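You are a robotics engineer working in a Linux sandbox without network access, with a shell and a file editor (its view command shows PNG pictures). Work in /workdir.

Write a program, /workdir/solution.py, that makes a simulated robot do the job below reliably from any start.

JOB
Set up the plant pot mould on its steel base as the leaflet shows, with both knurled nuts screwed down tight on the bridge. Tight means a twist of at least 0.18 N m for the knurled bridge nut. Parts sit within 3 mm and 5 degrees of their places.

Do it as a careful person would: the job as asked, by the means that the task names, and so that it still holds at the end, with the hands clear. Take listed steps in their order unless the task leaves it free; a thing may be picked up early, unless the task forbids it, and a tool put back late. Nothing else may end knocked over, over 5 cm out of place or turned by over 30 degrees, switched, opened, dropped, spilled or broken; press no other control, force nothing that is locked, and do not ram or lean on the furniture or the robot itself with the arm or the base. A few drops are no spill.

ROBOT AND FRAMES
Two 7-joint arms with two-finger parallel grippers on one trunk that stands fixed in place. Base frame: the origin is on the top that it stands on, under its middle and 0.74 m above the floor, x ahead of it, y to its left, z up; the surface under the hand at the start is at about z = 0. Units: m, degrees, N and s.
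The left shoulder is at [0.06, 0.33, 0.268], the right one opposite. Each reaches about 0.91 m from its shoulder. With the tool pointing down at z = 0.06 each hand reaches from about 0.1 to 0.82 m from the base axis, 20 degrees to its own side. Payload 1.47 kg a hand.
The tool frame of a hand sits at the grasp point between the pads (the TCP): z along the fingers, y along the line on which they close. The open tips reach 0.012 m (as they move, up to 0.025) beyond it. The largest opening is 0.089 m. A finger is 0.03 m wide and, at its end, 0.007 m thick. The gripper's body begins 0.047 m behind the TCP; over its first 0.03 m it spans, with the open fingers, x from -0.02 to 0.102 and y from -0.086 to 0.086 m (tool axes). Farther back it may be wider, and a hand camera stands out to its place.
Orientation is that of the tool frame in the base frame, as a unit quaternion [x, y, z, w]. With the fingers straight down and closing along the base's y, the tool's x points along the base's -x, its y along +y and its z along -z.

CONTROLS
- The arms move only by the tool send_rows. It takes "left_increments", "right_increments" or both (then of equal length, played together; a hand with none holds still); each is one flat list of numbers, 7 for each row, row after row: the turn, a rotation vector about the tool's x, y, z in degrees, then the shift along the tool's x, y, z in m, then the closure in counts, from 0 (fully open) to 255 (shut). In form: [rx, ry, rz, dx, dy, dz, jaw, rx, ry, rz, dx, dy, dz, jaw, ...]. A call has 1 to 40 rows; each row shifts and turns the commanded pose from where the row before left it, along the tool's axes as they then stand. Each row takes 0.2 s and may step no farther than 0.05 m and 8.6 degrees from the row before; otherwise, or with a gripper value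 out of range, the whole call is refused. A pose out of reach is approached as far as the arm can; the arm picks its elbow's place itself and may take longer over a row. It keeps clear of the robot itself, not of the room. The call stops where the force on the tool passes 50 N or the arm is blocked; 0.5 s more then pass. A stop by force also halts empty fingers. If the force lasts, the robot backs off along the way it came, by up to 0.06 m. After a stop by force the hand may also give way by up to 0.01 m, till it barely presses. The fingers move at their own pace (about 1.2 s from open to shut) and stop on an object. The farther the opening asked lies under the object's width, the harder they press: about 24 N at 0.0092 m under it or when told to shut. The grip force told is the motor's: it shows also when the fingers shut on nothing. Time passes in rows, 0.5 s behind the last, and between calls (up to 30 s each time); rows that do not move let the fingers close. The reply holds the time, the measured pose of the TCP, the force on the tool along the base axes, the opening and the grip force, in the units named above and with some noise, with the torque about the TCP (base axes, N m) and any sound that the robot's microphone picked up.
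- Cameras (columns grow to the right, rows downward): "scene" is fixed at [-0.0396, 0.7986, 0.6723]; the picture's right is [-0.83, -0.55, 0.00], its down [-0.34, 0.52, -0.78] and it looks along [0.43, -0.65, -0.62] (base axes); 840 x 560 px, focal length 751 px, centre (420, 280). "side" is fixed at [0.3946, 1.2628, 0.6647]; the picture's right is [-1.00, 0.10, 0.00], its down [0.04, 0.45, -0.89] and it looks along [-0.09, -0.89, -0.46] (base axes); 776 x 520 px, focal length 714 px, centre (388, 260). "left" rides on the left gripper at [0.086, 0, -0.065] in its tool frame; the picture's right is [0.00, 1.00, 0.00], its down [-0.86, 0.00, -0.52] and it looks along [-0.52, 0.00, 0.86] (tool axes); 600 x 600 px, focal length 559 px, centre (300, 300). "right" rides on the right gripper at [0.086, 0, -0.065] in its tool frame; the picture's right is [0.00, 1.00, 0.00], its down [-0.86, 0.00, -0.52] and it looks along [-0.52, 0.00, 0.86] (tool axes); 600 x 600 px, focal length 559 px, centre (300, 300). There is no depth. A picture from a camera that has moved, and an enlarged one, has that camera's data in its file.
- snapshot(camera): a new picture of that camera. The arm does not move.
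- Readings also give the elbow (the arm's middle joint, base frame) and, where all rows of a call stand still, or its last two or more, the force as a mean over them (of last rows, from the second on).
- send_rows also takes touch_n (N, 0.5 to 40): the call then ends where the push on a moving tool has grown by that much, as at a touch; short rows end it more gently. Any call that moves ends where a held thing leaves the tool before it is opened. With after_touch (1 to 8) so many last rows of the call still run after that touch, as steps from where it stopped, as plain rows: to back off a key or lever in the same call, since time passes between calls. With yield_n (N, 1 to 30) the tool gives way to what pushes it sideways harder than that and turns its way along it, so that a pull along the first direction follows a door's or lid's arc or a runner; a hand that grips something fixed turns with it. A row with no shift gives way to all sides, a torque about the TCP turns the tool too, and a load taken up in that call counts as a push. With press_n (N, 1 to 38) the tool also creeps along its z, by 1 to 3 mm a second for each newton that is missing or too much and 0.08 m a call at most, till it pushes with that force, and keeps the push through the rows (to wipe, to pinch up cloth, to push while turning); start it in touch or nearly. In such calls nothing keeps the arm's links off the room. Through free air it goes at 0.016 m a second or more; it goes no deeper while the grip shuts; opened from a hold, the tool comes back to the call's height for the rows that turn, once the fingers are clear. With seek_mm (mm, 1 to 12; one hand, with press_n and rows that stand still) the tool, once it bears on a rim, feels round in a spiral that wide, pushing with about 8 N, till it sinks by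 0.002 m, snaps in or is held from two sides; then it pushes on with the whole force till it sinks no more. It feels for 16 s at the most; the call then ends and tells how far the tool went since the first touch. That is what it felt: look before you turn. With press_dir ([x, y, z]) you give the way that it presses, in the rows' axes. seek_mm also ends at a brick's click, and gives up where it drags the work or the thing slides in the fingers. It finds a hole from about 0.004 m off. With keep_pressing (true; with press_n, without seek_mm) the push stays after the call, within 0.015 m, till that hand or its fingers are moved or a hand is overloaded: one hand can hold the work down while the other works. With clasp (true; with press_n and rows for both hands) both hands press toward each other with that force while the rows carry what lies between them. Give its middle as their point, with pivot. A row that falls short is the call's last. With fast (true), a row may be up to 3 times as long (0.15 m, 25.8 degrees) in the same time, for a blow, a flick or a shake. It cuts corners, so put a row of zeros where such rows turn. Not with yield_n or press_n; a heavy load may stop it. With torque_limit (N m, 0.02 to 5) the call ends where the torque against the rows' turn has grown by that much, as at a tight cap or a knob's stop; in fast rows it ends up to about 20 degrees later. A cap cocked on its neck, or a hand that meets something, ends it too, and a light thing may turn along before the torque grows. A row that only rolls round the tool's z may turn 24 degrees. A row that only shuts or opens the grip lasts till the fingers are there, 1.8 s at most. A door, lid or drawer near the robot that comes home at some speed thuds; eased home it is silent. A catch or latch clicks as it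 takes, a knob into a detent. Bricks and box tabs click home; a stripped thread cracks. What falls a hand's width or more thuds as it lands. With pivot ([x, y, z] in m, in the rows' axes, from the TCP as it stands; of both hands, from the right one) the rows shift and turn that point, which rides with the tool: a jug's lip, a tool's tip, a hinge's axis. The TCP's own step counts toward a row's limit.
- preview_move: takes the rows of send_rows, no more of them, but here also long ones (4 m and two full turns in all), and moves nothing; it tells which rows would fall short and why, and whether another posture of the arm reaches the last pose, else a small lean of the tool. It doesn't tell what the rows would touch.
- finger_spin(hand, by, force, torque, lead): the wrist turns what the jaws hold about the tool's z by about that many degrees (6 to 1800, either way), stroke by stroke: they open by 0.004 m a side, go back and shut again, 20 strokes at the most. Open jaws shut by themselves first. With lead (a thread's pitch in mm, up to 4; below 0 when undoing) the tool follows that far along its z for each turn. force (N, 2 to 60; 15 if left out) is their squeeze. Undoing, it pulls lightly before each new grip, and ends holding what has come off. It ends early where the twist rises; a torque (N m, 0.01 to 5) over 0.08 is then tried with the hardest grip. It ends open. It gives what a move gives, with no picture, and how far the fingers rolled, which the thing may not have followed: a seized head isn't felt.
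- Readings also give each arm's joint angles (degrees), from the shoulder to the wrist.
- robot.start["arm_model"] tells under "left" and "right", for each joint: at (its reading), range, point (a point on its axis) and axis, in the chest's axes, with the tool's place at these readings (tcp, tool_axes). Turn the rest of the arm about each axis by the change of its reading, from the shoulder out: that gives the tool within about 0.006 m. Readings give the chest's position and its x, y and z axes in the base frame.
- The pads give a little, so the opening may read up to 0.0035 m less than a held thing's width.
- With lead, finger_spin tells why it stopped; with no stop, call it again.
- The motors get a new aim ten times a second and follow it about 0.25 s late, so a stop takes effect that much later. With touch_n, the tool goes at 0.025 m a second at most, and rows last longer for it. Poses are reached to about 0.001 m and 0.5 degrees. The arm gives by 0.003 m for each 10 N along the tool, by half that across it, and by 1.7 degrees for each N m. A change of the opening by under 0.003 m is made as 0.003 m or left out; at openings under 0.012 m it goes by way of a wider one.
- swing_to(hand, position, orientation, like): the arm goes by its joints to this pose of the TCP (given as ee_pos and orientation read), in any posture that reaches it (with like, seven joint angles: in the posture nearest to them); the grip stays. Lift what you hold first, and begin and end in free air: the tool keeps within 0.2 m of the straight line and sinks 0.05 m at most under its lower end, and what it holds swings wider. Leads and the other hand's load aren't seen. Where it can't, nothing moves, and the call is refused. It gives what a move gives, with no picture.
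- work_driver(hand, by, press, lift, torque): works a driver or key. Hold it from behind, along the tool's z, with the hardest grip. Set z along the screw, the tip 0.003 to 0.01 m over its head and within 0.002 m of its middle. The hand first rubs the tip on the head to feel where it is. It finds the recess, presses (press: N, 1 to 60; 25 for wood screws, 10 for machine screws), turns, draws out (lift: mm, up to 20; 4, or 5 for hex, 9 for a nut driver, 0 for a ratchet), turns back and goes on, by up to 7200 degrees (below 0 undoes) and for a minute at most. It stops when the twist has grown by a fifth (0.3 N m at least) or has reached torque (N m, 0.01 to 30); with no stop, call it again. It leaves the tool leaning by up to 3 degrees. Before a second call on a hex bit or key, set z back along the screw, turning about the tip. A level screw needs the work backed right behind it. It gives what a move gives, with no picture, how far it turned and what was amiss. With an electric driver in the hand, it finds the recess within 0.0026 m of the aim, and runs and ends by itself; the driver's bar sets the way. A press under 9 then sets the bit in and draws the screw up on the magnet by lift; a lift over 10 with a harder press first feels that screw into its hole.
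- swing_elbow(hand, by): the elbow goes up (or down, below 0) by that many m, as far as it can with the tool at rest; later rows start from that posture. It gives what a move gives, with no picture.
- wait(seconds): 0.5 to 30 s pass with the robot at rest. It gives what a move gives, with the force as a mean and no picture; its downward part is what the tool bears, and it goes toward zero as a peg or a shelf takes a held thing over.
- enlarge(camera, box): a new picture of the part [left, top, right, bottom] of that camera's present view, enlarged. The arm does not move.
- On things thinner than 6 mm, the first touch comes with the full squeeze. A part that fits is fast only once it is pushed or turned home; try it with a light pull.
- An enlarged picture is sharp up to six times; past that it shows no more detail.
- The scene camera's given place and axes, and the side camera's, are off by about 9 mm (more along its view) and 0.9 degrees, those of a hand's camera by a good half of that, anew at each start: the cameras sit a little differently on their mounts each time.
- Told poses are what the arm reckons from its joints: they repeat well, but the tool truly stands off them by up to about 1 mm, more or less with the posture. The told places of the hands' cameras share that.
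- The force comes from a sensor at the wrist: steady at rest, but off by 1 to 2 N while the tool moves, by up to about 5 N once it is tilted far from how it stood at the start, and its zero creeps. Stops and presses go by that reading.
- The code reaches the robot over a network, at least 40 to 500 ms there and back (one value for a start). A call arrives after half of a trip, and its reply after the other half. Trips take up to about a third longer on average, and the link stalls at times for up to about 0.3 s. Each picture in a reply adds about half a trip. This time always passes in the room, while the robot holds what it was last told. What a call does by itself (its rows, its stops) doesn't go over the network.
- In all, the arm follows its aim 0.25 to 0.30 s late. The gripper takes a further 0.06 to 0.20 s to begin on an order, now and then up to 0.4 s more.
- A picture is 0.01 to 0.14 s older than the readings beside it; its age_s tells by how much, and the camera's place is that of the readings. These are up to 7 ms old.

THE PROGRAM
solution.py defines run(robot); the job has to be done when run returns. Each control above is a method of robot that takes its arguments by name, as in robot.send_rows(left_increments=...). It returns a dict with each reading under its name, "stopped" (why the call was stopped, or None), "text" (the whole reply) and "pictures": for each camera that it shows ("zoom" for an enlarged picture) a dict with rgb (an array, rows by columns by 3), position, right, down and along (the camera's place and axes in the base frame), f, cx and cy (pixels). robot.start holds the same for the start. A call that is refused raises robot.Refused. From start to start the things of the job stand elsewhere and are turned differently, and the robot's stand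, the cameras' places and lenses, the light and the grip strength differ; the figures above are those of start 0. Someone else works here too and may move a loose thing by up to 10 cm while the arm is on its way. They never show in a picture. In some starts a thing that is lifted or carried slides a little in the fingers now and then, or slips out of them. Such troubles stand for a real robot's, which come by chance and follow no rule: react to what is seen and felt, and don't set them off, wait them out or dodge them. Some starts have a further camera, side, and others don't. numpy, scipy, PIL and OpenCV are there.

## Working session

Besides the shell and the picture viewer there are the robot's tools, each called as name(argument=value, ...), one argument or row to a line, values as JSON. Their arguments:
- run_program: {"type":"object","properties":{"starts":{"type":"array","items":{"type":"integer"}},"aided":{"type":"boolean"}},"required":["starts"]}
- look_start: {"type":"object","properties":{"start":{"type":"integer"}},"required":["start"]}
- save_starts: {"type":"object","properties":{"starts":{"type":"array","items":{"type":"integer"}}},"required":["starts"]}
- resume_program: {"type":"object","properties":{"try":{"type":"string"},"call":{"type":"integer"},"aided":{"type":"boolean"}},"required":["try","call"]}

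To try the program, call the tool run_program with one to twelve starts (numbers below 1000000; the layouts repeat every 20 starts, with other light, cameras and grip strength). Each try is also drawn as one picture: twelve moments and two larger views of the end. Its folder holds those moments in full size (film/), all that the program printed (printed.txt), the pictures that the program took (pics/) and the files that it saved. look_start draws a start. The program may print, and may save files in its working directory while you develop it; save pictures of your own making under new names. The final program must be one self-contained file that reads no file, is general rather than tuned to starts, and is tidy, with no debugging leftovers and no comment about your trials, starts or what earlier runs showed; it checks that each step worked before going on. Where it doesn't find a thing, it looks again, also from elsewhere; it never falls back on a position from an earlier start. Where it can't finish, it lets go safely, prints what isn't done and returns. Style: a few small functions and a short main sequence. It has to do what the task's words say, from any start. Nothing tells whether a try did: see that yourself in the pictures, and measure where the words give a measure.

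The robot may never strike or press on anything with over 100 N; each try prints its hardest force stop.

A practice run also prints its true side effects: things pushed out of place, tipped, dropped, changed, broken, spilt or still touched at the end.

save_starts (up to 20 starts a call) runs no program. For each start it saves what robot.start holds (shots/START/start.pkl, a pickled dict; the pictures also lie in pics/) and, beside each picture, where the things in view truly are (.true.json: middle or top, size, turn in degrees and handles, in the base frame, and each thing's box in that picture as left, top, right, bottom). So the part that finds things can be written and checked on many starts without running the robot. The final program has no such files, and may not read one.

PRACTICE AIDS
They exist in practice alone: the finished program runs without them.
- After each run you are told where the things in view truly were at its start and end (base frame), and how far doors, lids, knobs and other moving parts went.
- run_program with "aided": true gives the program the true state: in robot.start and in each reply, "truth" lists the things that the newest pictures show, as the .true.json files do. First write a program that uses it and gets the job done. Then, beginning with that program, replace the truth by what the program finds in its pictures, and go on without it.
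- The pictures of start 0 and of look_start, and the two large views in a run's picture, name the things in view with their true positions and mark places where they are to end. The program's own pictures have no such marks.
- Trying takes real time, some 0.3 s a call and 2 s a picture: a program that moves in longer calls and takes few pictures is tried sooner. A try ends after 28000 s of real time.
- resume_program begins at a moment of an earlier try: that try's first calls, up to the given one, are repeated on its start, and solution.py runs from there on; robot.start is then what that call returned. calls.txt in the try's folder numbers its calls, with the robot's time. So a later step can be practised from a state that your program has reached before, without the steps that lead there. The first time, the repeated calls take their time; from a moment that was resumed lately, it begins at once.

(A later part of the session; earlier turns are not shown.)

```bash
cd /workdir; sed -n 272,292p src/d_task.py; cat src/c_arm.py; cat src/z_dev.py
```

```text
    """The three places where a part most likely lies, any way up."""
    found = [option for z in heights for option in candidates(bench, part, views, sum(part.falls, []), middle, reach, z)]
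    places = []
    for _, T, _ in sorted(found, key=lambda option: -option[0]):
        if all(distance(T, place) > 0.07 for place in places):
            places.append(T)
    return places[:3]


def search(bench, part, views):
    """Find a loose part. One that isn't seen standing, or of a kind that has been handled, may have fallen over."""
    seats = [bench.base.pose @ seats[0] for seats in bench.free_seats(part)] if part is bench.loose[0] else []
    if find(bench, part, views, *WORK_PLACE, seats):
        handled = any(other.name == part.name and other.taken_at is not None for other in bench.loose)
        if not handled or bench.seated(part) or examine(bench, part, part.pose):
            return True
    on_table, on_mould = (*TABLE, [0]), (bench.base.pose[:2, 3], 0.1, np.arange(0.014, 0.11, 0.015))
    return any(examine(bench, part, T) for area in (on_table, on_mould) for T in likely_places(bench, part, views, *area))


def locate(bench, view, thing):


# ---------------------------------------------------------------- arms

WALL = -0.5             # the right arm keeps this side of the wall beside it
TRAVEL = 0.27           # height of an empty hand between places
CARRY = 0.145           # height of a carried part's underside: just over the base's studs


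class Arm:
    def __init__(self, robot, side):
        self.robot, self.side, self.model = robot, side, robot.start["arm_model"][side]
        self.chest = np.array(robot.start["chest position"])
        self.shoulder = self.chest + self.model["point"][0]
        self.load = self.grasp = self.width = None      # the part held, the tool's pose in it, and the grip's width
        self.closure, self.calibrated = 0, False
        self.read(robot.start)
        self.aim = self.pose
        picture = robot.start["pictures"][side]
        self.mount = pose((picture["position"] - self.pose[:3, 3]) @ axes_of(picture))      # the camera's, in a view's frame

    def read(self, reply):
        self.pose = pose(reply[self.side + "_ee_pos"])
        self.pose[:3, :3] = Rotation.from_quat(reply[self.side + "_orientation"]).as_matrix()
        self.gap = reply[self.side + "_finger_gap"]
        self.joints = np.array(reply[self.side + "_joint angles"])
        if self.load and self.gap < self.width - 4 * MM:
            lost, self.load, self.aim = self.load, None, self.pose
            lost.pose = None
            self.release()
            raise Trouble(f"the {lost.name} isn't in the fingers")
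        return reply

    def forward(self, joints):
        """The tool's pose, and a point and the axis of each joint, at these joint angles."""
        T, points, axes = pose(self.chest), [], []
        for point, axis, angle in zip(self.model["point"], np.array(self.model["axis"]), joints - self.model["at"]):
            points.append(apply(T, point))
            axes.append(T[:3, :3] @ axis)
            T = T @ pose(point, axis * angle) @ pose(np.negative(point))
        tool = pose(self.model["tcp"])
        tool[:3, :3] = np.transpose(self.model["tool_axes"])
        return T @ tool, np.array(points), np.array(axes)

    def radius(self, T):
        return norm(T[:2, 3] - self.shoulder[:2])

    def beyond(self, T, radius):
        """The pose T, pushed out to this radius if it lies nearer to the arm's foot."""
        return pose((T[:3, 3] - self.shoulder) * (1, 1, 0) * max(0, radius / self.radius(T) - 1)) @ T

    def posture(self, T):
        """Joint angles for the tool pose T with the elbow up and tucked in; None where there are none."""
        x, y = T[:2, 3] - self.shoulder[:2]
        bearing = np.degrees(np.arctan2(y, x)) * np.sign(self.model["axis"][0][2])
        for swivel in (0, 15, 30, 45, 60):
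            joints = np.array([bearing - swivel, 0, swivel, 110, 0, 70, 0.0])
            now, _, axes = self.forward(joints)
            joints[6] = turn_of(T @ inv(now)) @ axes[6]
            for _ in range(25):
                now, points, axes = self.forward(joints)
                miss = np.r_[T[:3, 3] - now[:3, 3], 0.3 * np.radians(turn_of(T @ inv(now)))]
                if norm(miss) < 0.3 * MM:
                    break
                J = np.c_[np.cross(axes, now[:3, 3] - points), 0.3 * axes].T * (1, 1, 0, 1, 1, 1, 1)
                step = np.linalg.solve(J.T @ J + 1e-4 * np.eye(7), J.T @ miss)
                joints += np.degrees(step * min(1, 0.4 / abs(step).max()))
            joints[6] = (joints[6] + 180) % 360 - 180
            if norm(miss) >= 0.3 * MM or not 28 < joints[3] < 179.5 or joints[5] < 15 or abs(joints[6]) > 172:
                return None
            housing = points[3][1] - 0.113 * abs(axes[3][1]) - 0.045 * norm(axes[3][[0, 2]])
            if housing > WALL + 0.035:
                return joints
        return None

    def joints_for(self, T):
        joints = self.posture(T)
        if joints is None:
            raise Trouble(f"the {self.side} arm can't reach {T[:3, 3].round(3)}")
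        return joints

    def swing(self, T):
        joints = self.joints_for(T)
        try:
            reply = self.read(self.robot.swing_to(hand=self.side, position=T[:3, 3].tolist(), like=joints.tolist(),
                                                  orientation=Rotation.from_matrix(T[:3, :3]).as_quat().tolist()))
        except self.robot.Refused as why:
            raise Trouble(f"the {self.side} arm can't swing to {T[:3, 3].round(3)}: {why}") from None
        self.aim = self.pose if reply["stopped"] else T
        if reply["stopped"]:
            raise Trouble(reply["stopped"])

    def send(self, rows, **options):
        return self.read(self.robot.send_rows(**{self.side + "_increments": [float(v) for v in rows]}, **options))

    def move(self, T, step=0.03, **options):
        """Go straight to T; returns why the move was stopped, or None."""
        change = inv(self.aim) @ T
        shift, turn = change[:3, 3], turn_of(change)
        n = int(np.clip(np.ceil(max(norm(shift) / step, norm(turn) / 8)), 1, 40))
        rows = [v for i in range(n) for v in (*turn / n, *apply(pose(turn=-turn * i / n), shift / n), self.closure)]
        stopped = self.send(rows, **options)["stopped"]
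        if stopped and "row's line" in stopped:
            part = (inv(self.aim) @ self.pose)[:3, 3] @ shift / max(shift @ shift, 1e-12)
            self.aim = blend(self.aim, T, part)
        else:
            self.aim = self.pose if stopped or "press_n" in options or distance(self.pose, T) > 4 * MM else T
        return stopped

    def set_gap(self, gap):
        self.closure = round(255 * np.clip(1 - gap / WIDEST, 0, 1))
        self.send([0] * 6 + [self.closure])

    def take(self, part, grasp, width):
        self.set_gap(0)
        self.load, self.grasp, self.width, part.taken_at = part, grasp, self.gap, part.pose
        if not 0.8 * width < self.gap < width + 4 * MM:
            self.release()
            raise Trouble(f"the fingers didn't close properly on the {part.name}")

    def release(self):
        """Let go and draw back from what was held."""
        if self.load:
            self.load.pose, self.load = self.pose @ inv(self.grasp), None
        if self.closure == 255:
            self.set_gap(opening_for(self.gap))
        self.move(self.aim @ rise(-0.04), step=0.008)

    def look(self):
        self.read(self.robot.wait(seconds=0.5))
        self.aim = self.pose
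        return View(self.robot.snapshot(camera=self.side)["pictures"][self.side], self)

    def over(self, radius, bearing, height):
        """The tool's pose at a radius and bearing from the shoulder, with the camera on the far side."""
        return pose((*self.shoulder[:2], 0)) @ spin(bearing) @ pose((radius, 0, height)) @ spin(180) @ DOWN

    def facing(self, T, nearest=0.0):
        """The same for the place of T, or as near to it as that radius allows."""
        x, y = T[:2, 3] - self.shoulder[:2]
        return self.over(max(np.hypot(x, y), nearest), np.degrees(np.arctan2(y, x)), T[2, 3])

    def clear(self, T):
        """The tool's pose above T at which nothing is in the way."""
        if self.load:
            return rise(CARRY - self.load.shape.lowest(T @ inv(self.grasp))) @ T
        return at_height(T, TRAVEL)

    def lift(self):
        if self.aim[2, 3] < self.clear(self.aim)[2, 3] - 0.005:
            self.move(self.clear(self.aim), step=0.02)

    def carry(self, T):
        """Take the load to T at an even height and pace, turning the way that the joints can."""
        start, change = self.joints, self.joints_for(T) - self.joints
        stages = int(abs(change).max() // 60) + 1 + (norm(self.aim - T) > 0.1)
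        for goal in [self.clear(self.forward(start + change * n / stages)[0]) for n in range(1, stages)] + [T]:
            if self.move(goal, step=0.02):
                raise Trouble(f"the {self.side} arm was stopped on its way")

    def lower(self, T, step=0.02, touch=8):
        """Go to T by feel; returns by how much a touch, or the arm's reach, kept the tool short of it."""
        self.move(T, step, touch_n=touch)
        return 0 if self.aim is T else distance(self.pose, T)


# ---- dev logging
import pickle as _pk, time as _time, functools as _ft
np.set_printoptions(precision=2, suppress=True, linewidth=200)
_LOG = open("log.txt", "w")
_state = {"n": 0, "clock": 0, "t0": _time.time(), "calls": 0}
_print = print
def _log(*a):
    _print(f"[{_state['clock']:.0f}s {_time.time() - _state['t0']:.0f}r]", *a, file=_LOG, flush=True)
class _Enough(Exception): pass
_said, _LIMIT = [], 11
def print(*a):
    _log("## SAY", *a)
    _print(f"[{_state['clock']:.0f}s]", *a)
    if str(a[0]).startswith("Looking"):
        _said.append(a[0])
        if "in the fingers" not in a[0] and _said.count(a[0]) >= 4 or len(_said) > _LIMIT: raise _Enough
_run = run
def run(robot):
    try: _run(robot)
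    except _Enough: _print("dev: gave up")
_K = np.array([1000, 1000, 1000, 1, 1, 1])
def _f(T):
    u = upright(T)
    return f"{(T[:3, 3] * 1000).round(1)} yaw {turn_of(u)[2]:.1f} tilt {turn_of(T @ inv(u))[:2].round(2)}"
_vi = View.__init__
def _vinit(self, picture, arm):
    _vi(self, picture, arm); _state["n"] += 1; self.n = _state["n"]; self.rgb = picture["rgb"]; self.im = self.rgb[:, :, ::-1].copy(); self.k = 0
    _log(f"view {self.n} {arm.side} tool {_f(arm.pose @ DOWN)} gap {arm.gap * 1000:.1f} rss {__import__('resource').getrusage(0).ru_maxrss // 1024}")
    _pk.dump(dict(picture={k: v for k, v in picture.items() if k != "rgb"}, png=cv2.imencode(".png", self.im)[1], tool=arm.pose, gap=arm.gap, side=arm.side, mount=arm.mount), open(f"v{self.n:03d}.pkl", "wb"))
    cv2.imwrite(f"v{self.n:03d}.jpg", self.im)
View.__init__ = _vinit
_FITS = []
def _mark(v, thing, T, others, **more):
    P, off, w, _ = v.matches(thing.shape, T, MM, others)
    col = [(0, 255, 0), (0, 255, 255), (255, 255, 0), (255, 0, 255)][v.k % 4]; v.k += 1
    for u, wi in zip(v.pixels(P), w):
        cv2.circle(v.im, tuple((u * 16).round().astype(int)), 20, col if wi > 0.2 else (0, 0, 255), -1, cv2.LINE_AA, 4)
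    cv2.imwrite(f"v{v.n:03d}.jpg", v.im)
    _FITS.append(dict(view=v.n, name=thing.name, T=T, others=[(o.name, o.pose) for o in others], solids=len(thing.shape.solids), **more))
    _pk.dump(_FITS, open("fits.pkl", "wb"))
_fit = fit
def fit(views, shape, expected, leeway, others=(), reach=2 * MM, pivot=np.eye(4)):
    T, share = _fit(views, shape, expected, leeway, others, reach, pivot)
    _log(f"      fit v{views[-1].n} {_f(T)} share {share:.2f} moved {twist_of(inv(expected) @ T) * _K}")
    return T, share
_settle = settle
def settle(view, thing, T, others):
    q, U = _settle(view, thing, T, others)
    _log(f"   settle v{view.n} {thing.name} q {q:.2f} {_f(U)} by {(twist_of(inv(T) @ U) * _K).round(1)}")
    if q > 0.25: _mark(view, thing, U, others, expected=T, q=q)
    return q, U
_find = find
def find(bench, thing, *a):
    r = _find(bench, thing, *a)
    _log("#  find", thing.name, _f(thing.pose) if r else "NOT FOUND")
    return r
_in_hand = in_hand
def in_hand(view, part, grasp, others):
    g = _in_hand(view, part, grasp, others)
    _log("#  hold", f"v{view.n}", part.name, (twist_of(g @ inv(_state.get("nominal", grasp))) * _K).round(1), "in tool", (twist_of(inv(g) @ _state.get("nominal", grasp)) * _K).round(1))
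    _mark(view, part, view.tool @ inv(g), others, expected=view.tool @ inv(grasp), held=True)
    return g
_take = Arm.take
def _tk(self, part, grasp, width):
    _state["nominal"] = grasp; _log("## take", part.name, self.side, width); _take(self, part, grasp, width)
_lie = lie_of
def lie_of(views, thing, place, others):
    q, T = _lie(views, thing, place, others)
    _log("## lie", f"v{views[0].n}", thing.name, f"q {q:.2f}", "middle", (apply(T, thing.middle) * 1000).round(1), "up", T[2, :3].round(2), f"tilt {tilt_of(T):.0f} lowest {thing.shape.lowest(T) * 1000:.1f}")
    for v in views: _mark(v, thing, T, others, expected=T, q=q)
    return q, T
_fs = Bench.free_spot
def _fsw(self, thing, *a):
    T = _fs(self, thing, *a); _log("## spot", thing.name, (T[:3, 3] * 1000).round(), f"tilt {tilt_of(T):.0f}"); return T
Bench.free_spot = _fsw
Arm.take = _tk
_insert = insert
def insert(bench, arm, nudge):
    r = _insert(bench, arm, nudge)
    arm.load.pose = arm.pose @ inv(arm.grasp)
    _log("## in", arm.load.name, r, nudge, (twist_of(bench.nearest_seat(arm.load)[1]) * _K).round(1))
    if not r: _print("insert failed", arm.load.name, nudge)
    return r
_ns = Bench.nearest_seat
def _nsw(self, part):
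    r = _ns(self, part)
    if distance(r[1], np.eye(4)) < 0.02: _log("#  seat error", part.name, (twist_of(r[1]) * _K).round(1))
    return r
Bench.nearest_seat = _nsw
_cal = calibrate
def calibrate(bench, arm):
    m = arm.mount; _cal(bench, arm); _log("## mount", arm.side, (twist_of(inv(m) @ arm.mount) * _K).round(2))
_read = Arm.read
def _rd(self, reply):
    _state["clock"] = reply["clock"]; s = self.side
    T = pose(reply[s + "_ee_pos"]); T[:3, :3] = Rotation.from_quat(reply[s + "_orientation"]).as_matrix()
    extra = [l for l in reply["text"].splitlines() if not l.startswith(("clock", "left_", "right_", "chest")) and "joints allow" not in l]
    _log(f"  {s} at {_f(T @ DOWN)} F {np.array(reply[s + '_contact_force'])} gap {reply[s + '_finger_gap'] * 1000:.1f} J {np.round(reply[s + '_joint angles']).astype(int).tolist()} {str(extra)[:300] if extra else ''}")
    return _read(self, reply)
Arm.read = _rd
```

```bash
cd /workdir; cat src/a_geometry.py
```

```text
"""Set up the plant pot mould: halves, collar, core and bridge onto the base, then both nuts tight.

Each part is found by fitting its known outline to the hand cameras' pictures. Poses are 4 x 4
matrices in metres; the outlines of the parts are written in millimetres.
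"""
import functools
import itertools

import cv2
import numpy as np
from numpy.linalg import inv, norm
from scipy.linalg import eigh
from scipy.spatial import ConvexHull
from scipy.spatial.transform import Rotation

MM = 0.001
BOARD = 0.009           # the board's thickness
WIDEST = 0.0888         # opening of the fingers


class Trouble(Exception):
    """A step did not work out."""


# ---------------------------------------------------------------- poses

def pose(place=(0, 0, 0), turn=(0, 0, 0)):
    T = np.eye(4)
    T[:3, :3] = cv2.Rodrigues(np.radians(np.array(turn, float)))[0]
    T[:3, 3] = place
    return T


def spin(degrees):
    return pose(turn=(0, 0, degrees))


def rise(height):
    return pose((0, 0, height))


def apply(T, points):
    return np.asarray(points) @ T[:3, :3].T + T[:3, 3]


def turn_of(T):
    return Rotation.from_matrix(T[:3, :3]).as_rotvec(degrees=True)


def tilt_of(T):
    return np.degrees(np.arccos(np.clip(T[2, 2], -1, 1)))


def at_height(T, z):
    return rise(z - T[2, 3]) @ T


def yaw_of(T):
    return np.degrees(np.arctan2(T[1, 0] - T[0, 1], T[0, 0] + T[1, 1]))


def upright(T):
    return pose(T[:3, 3]) @ spin(yaw_of(T))


def blend(A, B, part):
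    """The pose that part of the way from A to B."""
    change = inv(A) @ B
    return A @ pose(change[:3, 3] * part, turn_of(change) * part)


def distance(A, B):
    return norm(A[:3, 3] - B[:3, 3])


DOWN = pose(turn=(0, 180, 0))


# ---------------------------------------------------------------- shapes

def rect(x0, x1, y0, y1, z):
    return [(x0, y0, z), (x1, y0, z), (x1, y1, z), (x0, y1, z)]


def circle(x, z, r, n=16):
    a = np.arange(n) * 2 * np.pi / n
    return np.c_[x + r * np.cos(a), r * np.sin(a), np.full(n, z)]


class Shape:
    """Convex solids, which hide and obstruct, a cloud of points that fills them, and the edges that show."""

    def __init__(self):
        self.solids, self.cones, self.details = [], [], []      # details: shapes whose edges only show from close by
        self.corners, self.cloud, self.points, self.tangents = np.zeros((4, 0, 3))

    def solid(self, *outlines):
        corners = np.vstack(outlines) * MM
        planes = np.unique(ConvexHull(corners).equations.round(6), axis=0)
        ticks = [np.linspace(a + MM, b - MM, min(round((b - a) / 0.005) + 2, 25))
                 for a, b in zip(corners.min(0), corners.max(0))]
        points = np.reshape(np.meshgrid(*ticks), (3, -1)).T
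        self.cloud = np.r_[self.cloud, corners, points[(points @ planes[:, :3].T + planes[:, 3]).max(1) < 0]]
        self.corners = np.r_[self.corners, corners]
        self.solids.append(planes)
        return self

    def box(self, x0, x1, y0, y1, z0, z1):
        return self.solid(rect(x0, x1, y0, y1, z0), rect(x0, x1, y0, y1, z1))

    def cone(self, x, z0, r0, z1, r1):
        self.cones.append(np.array([x, z0, r0, z1, r1]) * MM)
        return self.solid(circle(x, z0, r0), circle(x, z1, r1))

    def line(self, corners, closed=True, spacing=4):
        corners = np.array(corners, float)
        for a, b in list(zip(corners, np.roll(corners, -1, 0)))[:None if closed else -1]:
            n = max(2, round(norm(b - a) / spacing))
            self._add(a + np.outer((np.arange(n) + 1) / (n + 1), b - a), np.tile((b - a) / norm(b - a), (n, 1)))

    def ring(self, x, z, r, n=12):
        self._add(circle(x, z, r, n), np.roll(circle(0, 0, 1, n), -n // 4, 0))
        return self

    def _add(self, points, tangents):
        self.points, self.tangents = np.r_[self.points, points * MM], np.r_[self.tangents, tangents]

    def edges(self, eye):
        """The edge points that can be seen from eye, with the round parts' flanks, and their directions."""
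        shapes = [self] + (self.details if norm(eye) < 0.22 else [])
        points, tangents = [s.points for s in shapes], [s.tangents for s in shapes]
        for x, z0, r0, z1, r1 in self.cones:
            away = eye[:2] - (x, 0)
            spread = np.arccos(np.clip((r0 + (r1 - r0) * (eye[2] - z0) / (z1 - z0)) / norm(away), -1, 1))
            steps = np.linspace(0.15, 0.85, max(2, round((z1 - z0) / 0.003)))[:, None]
            for a in np.arctan2(away[1], away[0]) + np.array([spread, -spread]) if spread > 0.3 else ():
                low, high = (np.array([x + r * np.cos(a), r * np.sin(a), z]) for r, z in ((r0, z0), (r1, z1)))
                points.append(low + steps * (high - low))
                tangents.append(np.tile((high - low) / norm(high - low), (len(steps), 1)))
        points, tangents = np.vstack(points), np.vstack(tangents)
        seen = ~self.hides(points, eye, -0.3 * MM)
        return points[seen], tangents[seen]

    def hides(self, points, eye, margin):
        """Which of the points lie behind a solid."""
        hidden = np.zeros(len(points), bool)
        for planes in self.solids:
            rate = (eye - points) @ planes[:, :3].T + 1e-12
            t = (margin - points @ planes[:, :3].T - planes[:, 3]) / rate
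            hidden |= np.where(rate < 0, t, 0).max(1).clip(0) < np.where(rate > 0, t, 1).min(1).clip(None, 1)
        return hidden

    def gaps(self, points):
        """How far at least each point is from the solids; below zero inside."""
        return np.min([(points @ planes[:, :3].T + planes[:, 3]).max(1) for planes in self.solids], axis=0)

    def lowest(self, T):
        return apply(T, self.corners)[:, 2].min()

    def join(self, other, T):
        """Take on another shape, which stands at T in this one's frame, with some of its edges."""
        self.solids += [planes @ inv(T) for planes in other.solids]
        self.cloud = np.r_[self.cloud, apply(T, other.cloud)]
        self._add(apply(T, other.points[::3]) / MM, other.tangents[::3] @ T[:3, :3].T)


def base_shape():
    s = Shape().box(-100, 100, -52, 52, 0, 10).cone(0, 10, 5, 20, 5).cone(0, 20.5, 3, 29, 3)
    s.line(rect(-100, 100, -52, 52, 13.9), spacing=6)
    s.line(rect(-100, 100, -52, 52, 0.3), spacing=10)
    s.line(rect(-34.6, 34.6, -38.6, 38.6, 14), spacing=6)
    s.line(rect(-32.6, 32.6, -36.6, 36.6, 12), spacing=8)
    for k in (1, -1):
        s.solid(rect(k * 34.6, k * 100, -52, 52, 14), rect(k * 32.6, k * 100, -52, 52, 12),
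                rect(k * 32.6, k * 100, -52, 52, 0))
        s.solid(rect(-100, 100, k * 38.6, k * 52, 14), rect(-100, 100, k * 36.6, k * 52, 12),
                rect(-100, 100, k * 36.6, k * 52, 0))
        s.cone(k * 75, 14, 7, 87.3, 7).cone(k * 75, 88, 4, 106.5, 4)
        s.ring(k * 75, 14, 7)
        s.ring(k * 75, 87.3, 7)
        s.ring(k * 75, 108, 3)
    return s


def half_shape():
    def outside(x, y, z):
        return [(x, 0, z), (x, y, z), (0, y, z), (-x, y, z), (-x, 0, z)]

    def inside(z):
        return circle(0, z, 18.4 + 0.08 * z, 8)[:5]
    s = Shape().box(-32, 32, 0, 36, 0, 6)
    lower = [inside(6), outside(32, 36, 1), outside(32, 36, 34)]
    upper = [inside(56), outside(29, 33, 34), outside(29, 33, 54), outside(27, 31, 56)]
    for outlines, i in itertools.product((lower, upper), range(4)):
        s.solid(inside(34)[i:i + 2], *(outline[i:i + 2] for outline in outlines))
    for outline in lower + upper:
        s.line(outline, closed=False)
    for k in (1, -1):
        s.line([(k * x, 0, z) for x, z in ((6, 6), (18.9, 6), (22.9, 56), (27, 56))], closed=False)
        s.line([(k * 6, 0, 0), (k * 32, 0, 0), (k * 32, 0, 34)], closed=False)
        for x, y, z0, z1 in ((32, 36, 1, 34), (29, 33, 34, 54), (29, 0, 34, 54)):
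            s.line([(k * x, y, z0), (k * x, y, z1)], closed=False)
    return s


def collar_shape():
    s = Shape()
    for z, chamfer in ((1, 0), (15, 16)):
        for x, y, height in ((37, 41, z), (29.4, 33.5, z), (30.5, 34.7, chamfer)):
            s.line(rect(-x, x, -y, y, height))
    for k in (1, -1):
        s.solid(*(rect(k * 29.4, k * 37, -41, 41, z) for z in (1, 15)), *(rect(k * 30.5, k * 36, -40, 40, z) for z in (0, 16)))
        s.solid(*(rect(-37, 37, k * 33.5, k * 41, z) for z in (1, 15)), *(rect(-36, 36, k * 34.7, k * 40, z) for z in (0, 16)))
        s.box(k * 37, k * 58, -10, 10, 1, 15)
        for z in (1, 15):
            s.line([(k * 37, 10, z), (k * 58, 10, z), (k * 58, -10, z), (k * 37, -10, z)], closed=False)
    return s


def core_shape():
    s = Shape().cone(0, 1, 14.1, 45.8, 18).cone(0, 45.8, 8, 65.4, 8).cone(0, 65.7, 4, 80.5, 4)
    for z, r, n in ((1, 14.1, 24), (45.8, 18, 32), (45.8, 8, 12), (65.4, 8, 16), (80.5, 4, 8), (82, 2.5, 8)):
        s.ring(0, z, r, n)
    return s


def bridge_shape():
    s = Shape().solid(*(rect(-92 + c, 92 - c, c - 12, 12 - c, z) for z, c in ((0, 1), (1, 0), (11, 0), (12, 1))))
    for z, face in ((1, 0), (11, 12)):
        s.line(rect(-92, 92, -12, 12, z), spacing=5)
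        for x in (-75, 0, 75):
            s.ring(x, face, 6.6)
    return s


def nut_shape():
    s = Shape().cone(0, 3, 14, 12.6, 14)
    s.solid(circle(0, 0, 5.5), circle(0, 3, 13.5), circle(0, 12.6, 13.5), circle(0, 14, 12.8))
    for z, r in ((0.25, 4.2), (3, 14), (12.6, 14), (13.75, 4.2)):
        s.ring(0, z, r, 32)
    s.details = [Shape().ring(0, z, r, 32) for z, r in ((0, 5), (14, 5), (14, 12.8))]      # these tell top from bottom
    return s


def board_shape():
    """The board's top, with the bridge's two rests and the room that the leaflet behind it may take."""
    s = Shape().box(65, 115, 45, 55, 0, 10).box(65, 115, -55, -45, 0, 10)
    s.solid(rect(186, 216, -300, 400, -9), rect(381, 411, -300, 400, 260))
    s.line(rect(-170, 170, -400, 400, 0), spacing=15)
    return s


def tip_reach(gap):
    """How far the fingertips stand beyond the TCP at this opening."""
    return np.sqrt(0.055 ** 2 - (gap / 2 - 0.0095) ** 2) - 0.0305


def opening_for(width):
    return min(width + 14 * MM, WIDEST)


def fingers_shape(gap):
    s, g, tip = Shape(), gap / MM / 2, tip_reach(gap) / MM
    for k in (1, -1):
        s.box(-15, 15, k * g, k * (g + 7), tip - 41, tip).box(-8, 8, k * g, k * (g + 14), tip - 41, tip - 8)
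        s.box(-14, 14, k * g, k * (g + 17), tip - 60, tip - 35)
        s.solid(rect(-7, 7, k * g, k * (g + 17), tip - 38), rect(-7, 7, k * g, k * (g + 52), tip - 66),
                rect(-7, 7, k * g, k * (g + 45), tip - 90))
    return s


@functools.cache
def hand_shape(gap):
    """The fingers, the gripper's body and its camera."""
    s = fingers_shape(gap).box(-24, 24, -54, 54, -80, -47).box(-56, 32, -54, 54, -200, -80).cone(0, -290, 45, -200, 45)
    return s.box(30, 110, -13, 13, -110, -62)
```

```bash
cd /workdir; cat src/b_vision.py; cat dev/t28.py; ls dev
```

```text
# ---------------------------------------------------------------- seeing

def axes_of(picture):
    return Rotation.from_matrix(np.c_[picture["right"], picture["down"], picture["along"]]).as_matrix()


class View:
    """One picture by a hand's camera."""

    def __init__(self, picture, arm):
        self.arm, self.tool, self.fingers = arm, arm.pose, fingers_shape(arm.gap)
        self.frame = pose(arm.pose[:3, 3])      # the camera's told axes, at the TCP
        self.frame[:3, :3] = axes_of(picture)
        self.focus, self.centre = picture["f"], np.array([picture["cx"], picture["cy"]]) - 0.5
        smooth = cv2.GaussianBlur(picture["rgb"].astype(np.float32), (0, 0), 1.0)
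        self.colours = smooth / np.median(smooth[:400], axis=(0, 1))
        self.image = self.colours @ np.float32([[0.3, 0.4, 0.3], [1.5, -1.5, 0], [0, -1.5, 1.5]]).T    # shade and hue
        self.maps = {}

    @property
    def camera(self):
        return self.frame @ self.arm.mount

    def pixels(self, points):
        seen = apply(inv(self.camera), points)
        return seen[..., :2] / seen[..., 2:].clip(0.01) * self.focus + self.centre

    def scale(self, T):
        """Pixels to the metre at T."""
        return self.focus / distance(self.camera, T)

    def shows(self, points):
        """Which of the points lie in the picture and not behind the fingers."""
        to_tool = inv(self.tool)
        behind = self.fingers.hides(apply(to_tool, points), apply(to_tool, self.camera[:3, 3]), MM)
        return (abs(self.pixels(points) - self.centre) < self.centre - 6).all(1) & ~behind

    def hidden(self, points, things, margin):
        """Which of the points lie in or behind the things."""
        hidden = np.zeros(len(points), bool)
        for thing in things:
            hidden |= thing.shape.hides(apply(inv(thing.pose), points), apply(inv(thing.pose), self.camera[:3, 3]), margin)
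        return hidden

    def outline(self, shape, T, others=None):
        """Edge points of a shape at T and the edges' normals in the picture; given the other things, only those seen."""
        points, tangents = shape.edges(apply(inv(T), self.camera[:3, 3]))
        points, tangents = apply(T, points), tangents @ T[:3, :3].T
        if others is not None:
            seen = self.shows(points) & ~self.hidden(points, others, -0.3 * MM)
            points, tangents = points[seen], tangents[seen]
        along = self.pixels(points + tangents * MM) - self.pixels(points)
        return points, along[:, ::-1] * (1, -1) / (norm(along, axis=1, keepdims=True) + 1e-9)

    def sharpness(self):
        """For eight directions, how surely an edge across that direction lies at each pixel: from 0 to 255."""
        dx, dy = (cv2.Sobel(self.image, -1, *order, scale=1 / 8) for order in ((1, 0), (0, 1)))
        slopes = [norm(dx * np.cos(a) + dy * np.sin(a), axis=2) for a in np.arange(8, dtype=np.float32) * np.pi / 8]
        strengths = ((slope - np.maximum(2 * slopes[i - 4], cv2.blur(slope, (9, 9))) - 0.002).clip(0)
                     for i, slope in enumerate(slopes))
        return [np.uint8(255 * s / (s + 0.006) + 0.5) for s in strengths]

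    def ridges(self, spread):
        """The same for an edge within spread pixels."""
        if spread not in self.maps:
            disc = cv2.getStructuringElement(cv2.MORPH_ELLIPSE, (2 * spread + 1,) * 2)
            self.maps[spread] = np.array([cv2.blur(cv2.dilate(s, disc), (spread + 1 | 1,) * 2) for s in self.sharpness])
        return self.maps[spread]

    def tint(self, colour):
        """How well each pixel suits a colour."""
        if colour not in self.maps:
            r, g, b = np.moveaxis(np.log((self.colours + 0.2) / 1.2), 2, 0)
            grey = 0.22 - np.maximum(abs(r - g), abs(b - g))
            suits = {"pink": np.minimum(r - g - 0.2, b - g + 0.08), "blue": b - r - 0.25,
                     "brass": np.minimum(r - b - 0.3, g - b - 0.15), "dark": np.minimum(grey, -0.15 - g),
                     "white": np.minimum(grey, g + 0.05), "any": np.ones_like(g)}[colour]
            self.maps[colour] = (0.5 + suits / 0.1).clip(0, 1)
        return self.maps[colour]

    def near(self, colour, points):
        """Which of the points have the colour around them in the picture."""
        size = round(0.07 * self.scale(pose(points.mean(0))))
        around = cv2.blur(self.tint(colour).astype(np.float32), (size, size))
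        return cv2.remap(around, self.pixels(points)[None].astype(np.float32), None, cv2.INTER_NEAREST)[0] > 0.05

    def rate(self, thing, T, shifts, spread, others=None):
        """How well the thing, at T moved by each of the shifts, explains the picture: from 0 to 1."""
        def mean_of(maps, layers, points, unseen):
            u, v = np.moveaxis(self.pixels(points + shifts[:, None]).round().astype(int), 2, 0)
            inside = (np.minimum(u, v) >= 0) & (u < maps.shape[2]) & (v < maps.shape[1])
            return np.where(inside, maps[layers, v * inside, u * inside], unseen).sum(1) / (len(points) + 1)
        points, normals = self.outline(thing.shape, T, others)
        some = slice(None, None, len(points) // 90 + 1)
        layers = np.round(np.arctan2(normals[some, 1], normals[some, 0]) * 8 / np.pi).astype(int) % 8
        rating = mean_of(self.ridges(max(1, round(spread * self.scale(T)))), layers, points[some], 50) / 255
        if others is None and thing.colour != "any":
            rating *= mean_of(self.tint(thing.colour)[None], 0, apply(T, thing.body), 0.5)
        return rating

    def colour_share(self, thing, T, others):
        """How much of what should be seen of a thing at T has its colour."""
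        points = apply(T, thing.body)
        u, v = self.pixels(points[self.shows(points) & ~self.hidden(points, others, 0)]).astype(int).T
        return min(1, (self.tint(thing.colour)[v, u].sum() + 1) / (0.6 * len(u) + 1))

    def offsets(self, points, normals, reach):
        """How many pixels along its normal the likeliest edge lies from each point, and how strong it is."""
        steps = np.arange(-reach - 4.5, reach + 4.6, 0.5)
        across = self.pixels(points)[:, None] + steps[:, None] * normals[:, None]
        along = normals[:, None, ::-1] * (1, -1)
        profile = np.mean([cv2.remap(self.image, (across + k * along).astype(np.float32), None, cv2.INTER_CUBIC,
                                     borderMode=cv2.BORDER_REPLICATE) for k in (-3, -1.5, 0, 1.5, 3)], axis=0)
        slope = norm(profile[:, 2:] - profile[:, :-2], axis=2)
        a, b, c, steps = slope[:, 6:-8], slope[:, 7:-7], slope[:, 8:-6], steps[8:-8]
        sharp = ((b > a) & (b >= c)) * (b - np.minimum(slope[:, :-14], slope[:, 14:])).clip(0)
        best = np.arange(len(points)), (sharp / (sharp + 0.05) * np.exp(-(steps / reach) ** 2)).argmax(1)
        a, b, c, sharp = a[best], b[best], c[best], sharp[best]
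        return steps[best[1]] + 0.25 * (a - c) / np.minimum(a - 2 * b + c, -1e-9) * (sharp > 0), sharp

    def matches(self, shape, T, reach, others):
        """Seen edge points of a shape at T, each with its offset in pixels, its weight and d offset / d point."""
        points, normals = self.outline(shape, T, others)
        if not len(points):
            return points, np.zeros(0), np.zeros(0), points
        reach = max(2.0, reach * self.scale(T))
        offsets, strength = self.offsets(points, normals, reach)
        weights = strength ** 2 / (strength ** 2 + 0.02 ** 2) / (1 + (3 * offsets / reach) ** 2) ** 2
        rates = np.transpose([((self.pixels(points + 1e-5 * e) - self.pixels(points)) * normals).sum(1) / 1e-5
                              for e in np.eye(3)])
        return points, offsets, weights, rates


def twist_rates(frame, points, rates):
    """How the points' offsets change as they shift (m) and turn (degrees) with a frame, in its own axes."""
    return np.c_[rates @ frame[:3, :3], np.radians(np.cross(points - frame[:3, 3], rates)) @ frame[:3, :3]]


def twist_of(T):
    return np.r_[T[:3, 3], turn_of(T)]


def fit(views, shape, expected, leeway, others=(), reach=2 * MM, pivot=np.eye(4)):
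    """Refine a pose till the shape's edges lie on those of the views.

    leeway is how far it may well lie from the expected pose: three shifts (mm) and three turns of the pivot.
    Also gives the share of the edges that agree, in the direction in which the fewest do.
    """
    frame, stiffness = expected @ pivot, 1 / np.square(np.multiply(leeway, (MM, MM, MM, 1, 1, 1)))
    for reach in np.geomspace(reach, MM, 10):
        H, g = np.diag(stiffness), -stiffness * twist_of(inv(expected @ pivot) @ frame)
        agreeing, seen = np.eye(2), 2 * np.eye(2)
        for view in views:
            points, offsets, weights, rates = view.matches(shape, frame @ inv(pivot), reach, others)
            across = rates[:, :2] / norm(rates[:, :2], axis=1, keepdims=True).clip(1e-9)
            agreeing, seen = agreeing + across.T * (weights > 0.2) @ across, seen + across.T @ across
            J = twist_rates(frame, points, rates)
            weights = weights / (2 + 0.3 * norm(rates * MM, axis=1) ** 2)      # neighbours share their errors
            H, g = H + J.T * weights @ J, g + J.T * weights @ offsets
        step = np.linalg.solve(H, g)
        frame = frame @ pose(step[:3], step[3:])
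    return frame @ inv(pivot), eigh(agreeing, seen)[0][0]


def grid(reach, step, axes=np.eye(3)[:2]):
    """Shifts along two axes, up to reach either way."""
    ticks = [np.arange(-r, r + step / 2, step) for r in np.broadcast_to(reach, 2)]
    return np.array(list(itertools.product(*ticks))) @ axes


def best_of(views, thing, poses, shifts, step, others=None, favour=1):
    """The best rating of these poses under these shifts, and its pose."""
    ratings = np.array([sum(view.rate(thing, T, shifts, step / 2, others) for view in views) for T in poses]) * favour
    turn, shift = np.unravel_index(ratings.argmax(), ratings.shape)
    return ratings.max(), pose(shifts[shift]) @ poses[turn]


def scan(view, thing, stances, middle, reach, height, step=5 * MM):
    """Where a thing may rest in one of these stances within reach of a point, raised by height, as (rating, pose)."""
    patches = np.ceil(np.broadcast_to(reach, 2) / 0.05).astype(int)
    shifts, found = grid(reach / patches, step), []
    for patch in np.ndindex(*patches):
        T = pose((*middle + reach * ((2 * np.array(patch) + 1) / patches - 1), thing.levels[0] + height))
        places = apply(T, shifts + (0, 0, thing.middle[2]))
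        likely = shifts[view.shows(places) & view.near(thing.colour, places)]
        if len(likely):
            found += [best_of([view], thing, [T @ stance], likely, step) for stance in stances]
    return found


def leading(found, count):
    """The best few of (rating, pose, ...), no two of them much the same."""
    kept = []
    for option in sorted(found, key=lambda option: -option[0]):
        if len(kept) < count and all(distance(option[1], k[1]) > 0.01 or norm(option[1] - k[1]) > 0.6
                                     or option[2:] != k[2:] for k in kept):
            kept.append(option)
    return kept


def ground_under(T, others):
    """The frame in which a thing at T stands upright: over the base, which may lean, it is the base's."""
    bases = [other.pose for other in others if other.name == "base"]
    return next((B @ rise(-BOARD) for B in bases if (abs((inv(B) @ T)[:2, 3]) < (0.1, 0.052)).all()), np.eye(4))


def sharpen(view, thing, T, others):
    """The best pose close to T, in steps of a millimetre, at one of the heights and leans at which the thing may rest."""
    turns = np.linspace(-0.75, 0.75, 7) * thing.yaws.step if len(thing.yaws) > 1 else [0]
    ground, options = ground_under(T, others), []
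    local = inv(ground) @ T
    ray = apply(local, thing.middle) - apply(inv(ground), view.camera[:3, 3])
    for level, lean in itertools.product(thing.levels, thing.leans):
        if abs(level - local[2, 3]) < 0.022:
            resting = ground @ pose(local[:3, 3] + ray / ray[2] * (level - local[2, 3]), (0, lean, 0))
            poses = [resting @ spin(yaw_of(local) + turn) for turn in turns]
            rating, best = best_of([view], thing, poses, grid(6 * MM, MM), MM, others)
            options.append((rating * (1 if level == thing.levels[0] and not lean else 0.93), best))
    return max(options, key=lambda option: option[0], default=(0, T))[1]


def at_rest(thing, T, others):
    """The nearest pose to T in which a thing can stand."""
    ground = ground_under(T, others)
    local = inv(ground) @ T
    level = min(thing.levels, key=lambda level: abs(level - local[2, 3]))
    return ground @ at_height(local if any(thing.leans) else upright(local), level)


def credit(views, thing, T, others):
    """How far the colours bear out a thing at T; not at all where it would be inside something else."""
    if any((other.shape.gaps(apply(inv(other.pose) @ T, thing.body)) < 0).mean() > 0.35 for other in others):
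        return 0
    return np.mean([view.colour_share(thing, T, others) for view in views])


def settle(view, thing, T, others):
    """How well the thing suits the view near T, and its pose there."""
    still = fit([view], thing.shape, at_rest(thing, T, others), [0.5, 0.5, 0.5, 0.3, 0.3, 0.3], others)
    moved = fit([view], thing.shape, sharpen(view, thing, T, others), thing.leeway, others)
    T, share = still if still[1] > moved[1] - 0.05 else moved
    return share * credit([view], thing, T, others), T


def climb(views, thing, T):
    """Turn and shift a rough pose, in ever smaller steps, toward a better rating."""
    cube = np.array(list(itertools.product((-1, 0, 1), repeat=3)))
    levers = norm(np.cross(thing.shape.corners[:, None] - thing.middle, np.eye(3)), axis=2).max(0)
    ways = cube if len(thing.yaws) > 1 else cube[cube[:, 2] == 0]
    for step in np.array((6, 6, 6, 4, 4, 2)) * MM:
        turns = [T @ pose(thing.middle, turn) @ pose(-thing.middle) for turn in ways * np.degrees(step / levers)]
        T = best_of(views, thing, turns, cube * step / 2, step)[1]
    return T


def lie_of(views, thing, place, others):
    """How well a thing suits views from several sides, whichever way up it lies near a place, and its pose."""
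    shifts = np.vstack([grid(0.024, 0.006) + (0, 0, z) for z in (-BOARD, 0, BOARD)])
    options = []
    for stances in thing.falls:
        for _, T in leading([best_of(views, thing, [pose(place) @ S], shifts, 0.006) for S in stances], 3):
            T, share = fit(views, thing.shape, climb(views, thing, T), [5, 5, 5, 10, 10, 10], others, 3 * MM)
            quality = share * credit(views, thing, T, others)
            afloat = min(abs(thing.shape.lowest(T) - level) for level in thing.levels)
            options.append((quality * (1 + np.exp(-(afloat / 0.004) ** 2)), quality, T))
    return max(options, key=lambda option: option[0])[1:]


def in_hand(view, part, grasp, others):
    """How a held part lies in the fingers, in which it may have slid or swung: the tool's pose in its frame."""
    swings = [view.tool @ pose((0, 0, 0.015), (0, a, 0)) @ rise(-0.015) @ inv(grasp) for a in range(-24, 25, 3)]
    slides = grid(0.012, MM, view.tool[:3, [0, 2]].T)
    favour = 1 - 0.004 * abs(np.arange(-24, 25, 3))[:, None] - 5 * norm(slides, axis=1)
    slid = best_of([view], part, swings, slides, MM, others, favour)[1]
    still = fit([view], part.shape, view.tool @ inv(grasp), [0.7, 0.5, 0.4, 0.3, 0.5, 0.3], others, pivot=grasp)
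    moved = fit([view], part.shape, slid, [2, 0.5, 2, 0.3, 3, 0.3], others, pivot=grasp)
    T, share = still if still[1] > moved[1] - 0.05 else moved
    if share < 0.3:
        raise Trouble(f"the {part.name} can't be made out in the fingers")
    return inv(T) @ view.tool
from off import *
import off
st=pickle.load(open('/workdir/shots/0/start.pkl','rb'))
class R: start=st
class Stop(Exception): pass
def job(a):
    name,fall,xy=a
    b=Bench(R); b.board.pose=pose((0.339,0.116,BOARD)); b.base.pose=pose((0.249,0.145,BOARD))@spin(76)
    for p,T in zip(b.loose,[pose((0.28,0.305,BOARD))@spin(20),pose((0.3,-0.058,BOARD))@spin(74),pose((0.435,0.425,BOARD))@spin(-14),pose((0.47,-0.154,BOARD)),pose((0.43,0.116,0.019))@spin(90),pose((0.373,-0.056,BOARD)),pose((0.397,-0.213,BOARD))]): p.pose=T
    part=[p for p in b.loose if p.name==name][0]
    out=[]
    for yaw in (0,70,160,250):
        part.pose=pose((*xy,BOARD))@part.resting(spin(yaw)@pose(turn=(*fall,0)))
        info=[]
        b.go_to=lambda arm,T: info.append((arm,T))
        for arm in b.arms:
            arm.gap=0; arm.set_gap=lambda g:0; arm.lower=lambda T,**k:0; arm.release=lambda:0
        off.examine=lambda *a:True
        t0=time.time()
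        try:
            turn_over(b,part)
            arm,T=info[0]; U=info[1][1]
            out.append(f"{name} {fall} yaw {yaw}: {arm.side} w{arm.width*1000:.0f} slant {tilt_of(T@DOWN):.0f} J{arm.posture(T).round().astype(int).tolist()} -> slant {tilt_of(U@DOWN):.0f} tilt {tilt_of(U@inv(arm.grasp)):.0f} at {U[:2,3]} J{arm.posture(U).round().astype(int).tolist()} {time.time()-t0:.0f}s")
        except Trouble as e: out.append(f"{name} {fall} yaw {yaw}: {e} {time.time()-t0:.0f}s")
        for arm in b.arms: arm.load=None
    print('\n'.join(out),flush=True)
from multiprocessing import Pool
Pool(2).map(job,[('core',(85,0),(0.45,-0.12)),('nut',(180,0),(0.373,-0.056)),('nut',(180,0),(0.5,0.06)),('nut',(90,0),(0.373,-0.056)),('bridge',(90,0),(0.42,0.28)),('half',(-90,0),(0.3,-0.15))],1)
a.png
b.png
b1.png
b2.png
cases.py
dims.py
dims2.py
drop.py
drop2.py
ed.py
exp.py
exp_drag.py
exp_nut.py
exp_seek.py
fixL.npy
geo.py
lib0.py
m0.png
m1.png
mont.py
nuts.png
o1.txt
o2.txt
off.py
resume.py
slips.py
src_012
src_015
src_016
src_023
src_030
src_033
src_039
src_046
t1.py
t10.py
t11.py
t12.py
t13.py
t14.py
t2.py
t20.py
t21.py
t22.py
t23.py
t24.py
t25.py
t26.py
t27.py
t28.py
t29.py
t3.py
t30.py
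t31.py
t32.py
t33.py
t34.py
t35.py
t36.py
t37.py
t38.py
t39.py
t4.py
t40.py
t5.py
t6.py
t7.py
t8.py
t9.py
topple.py
v1.py
z1.py
z2.py
z3.py
z4.py
z5.py
```

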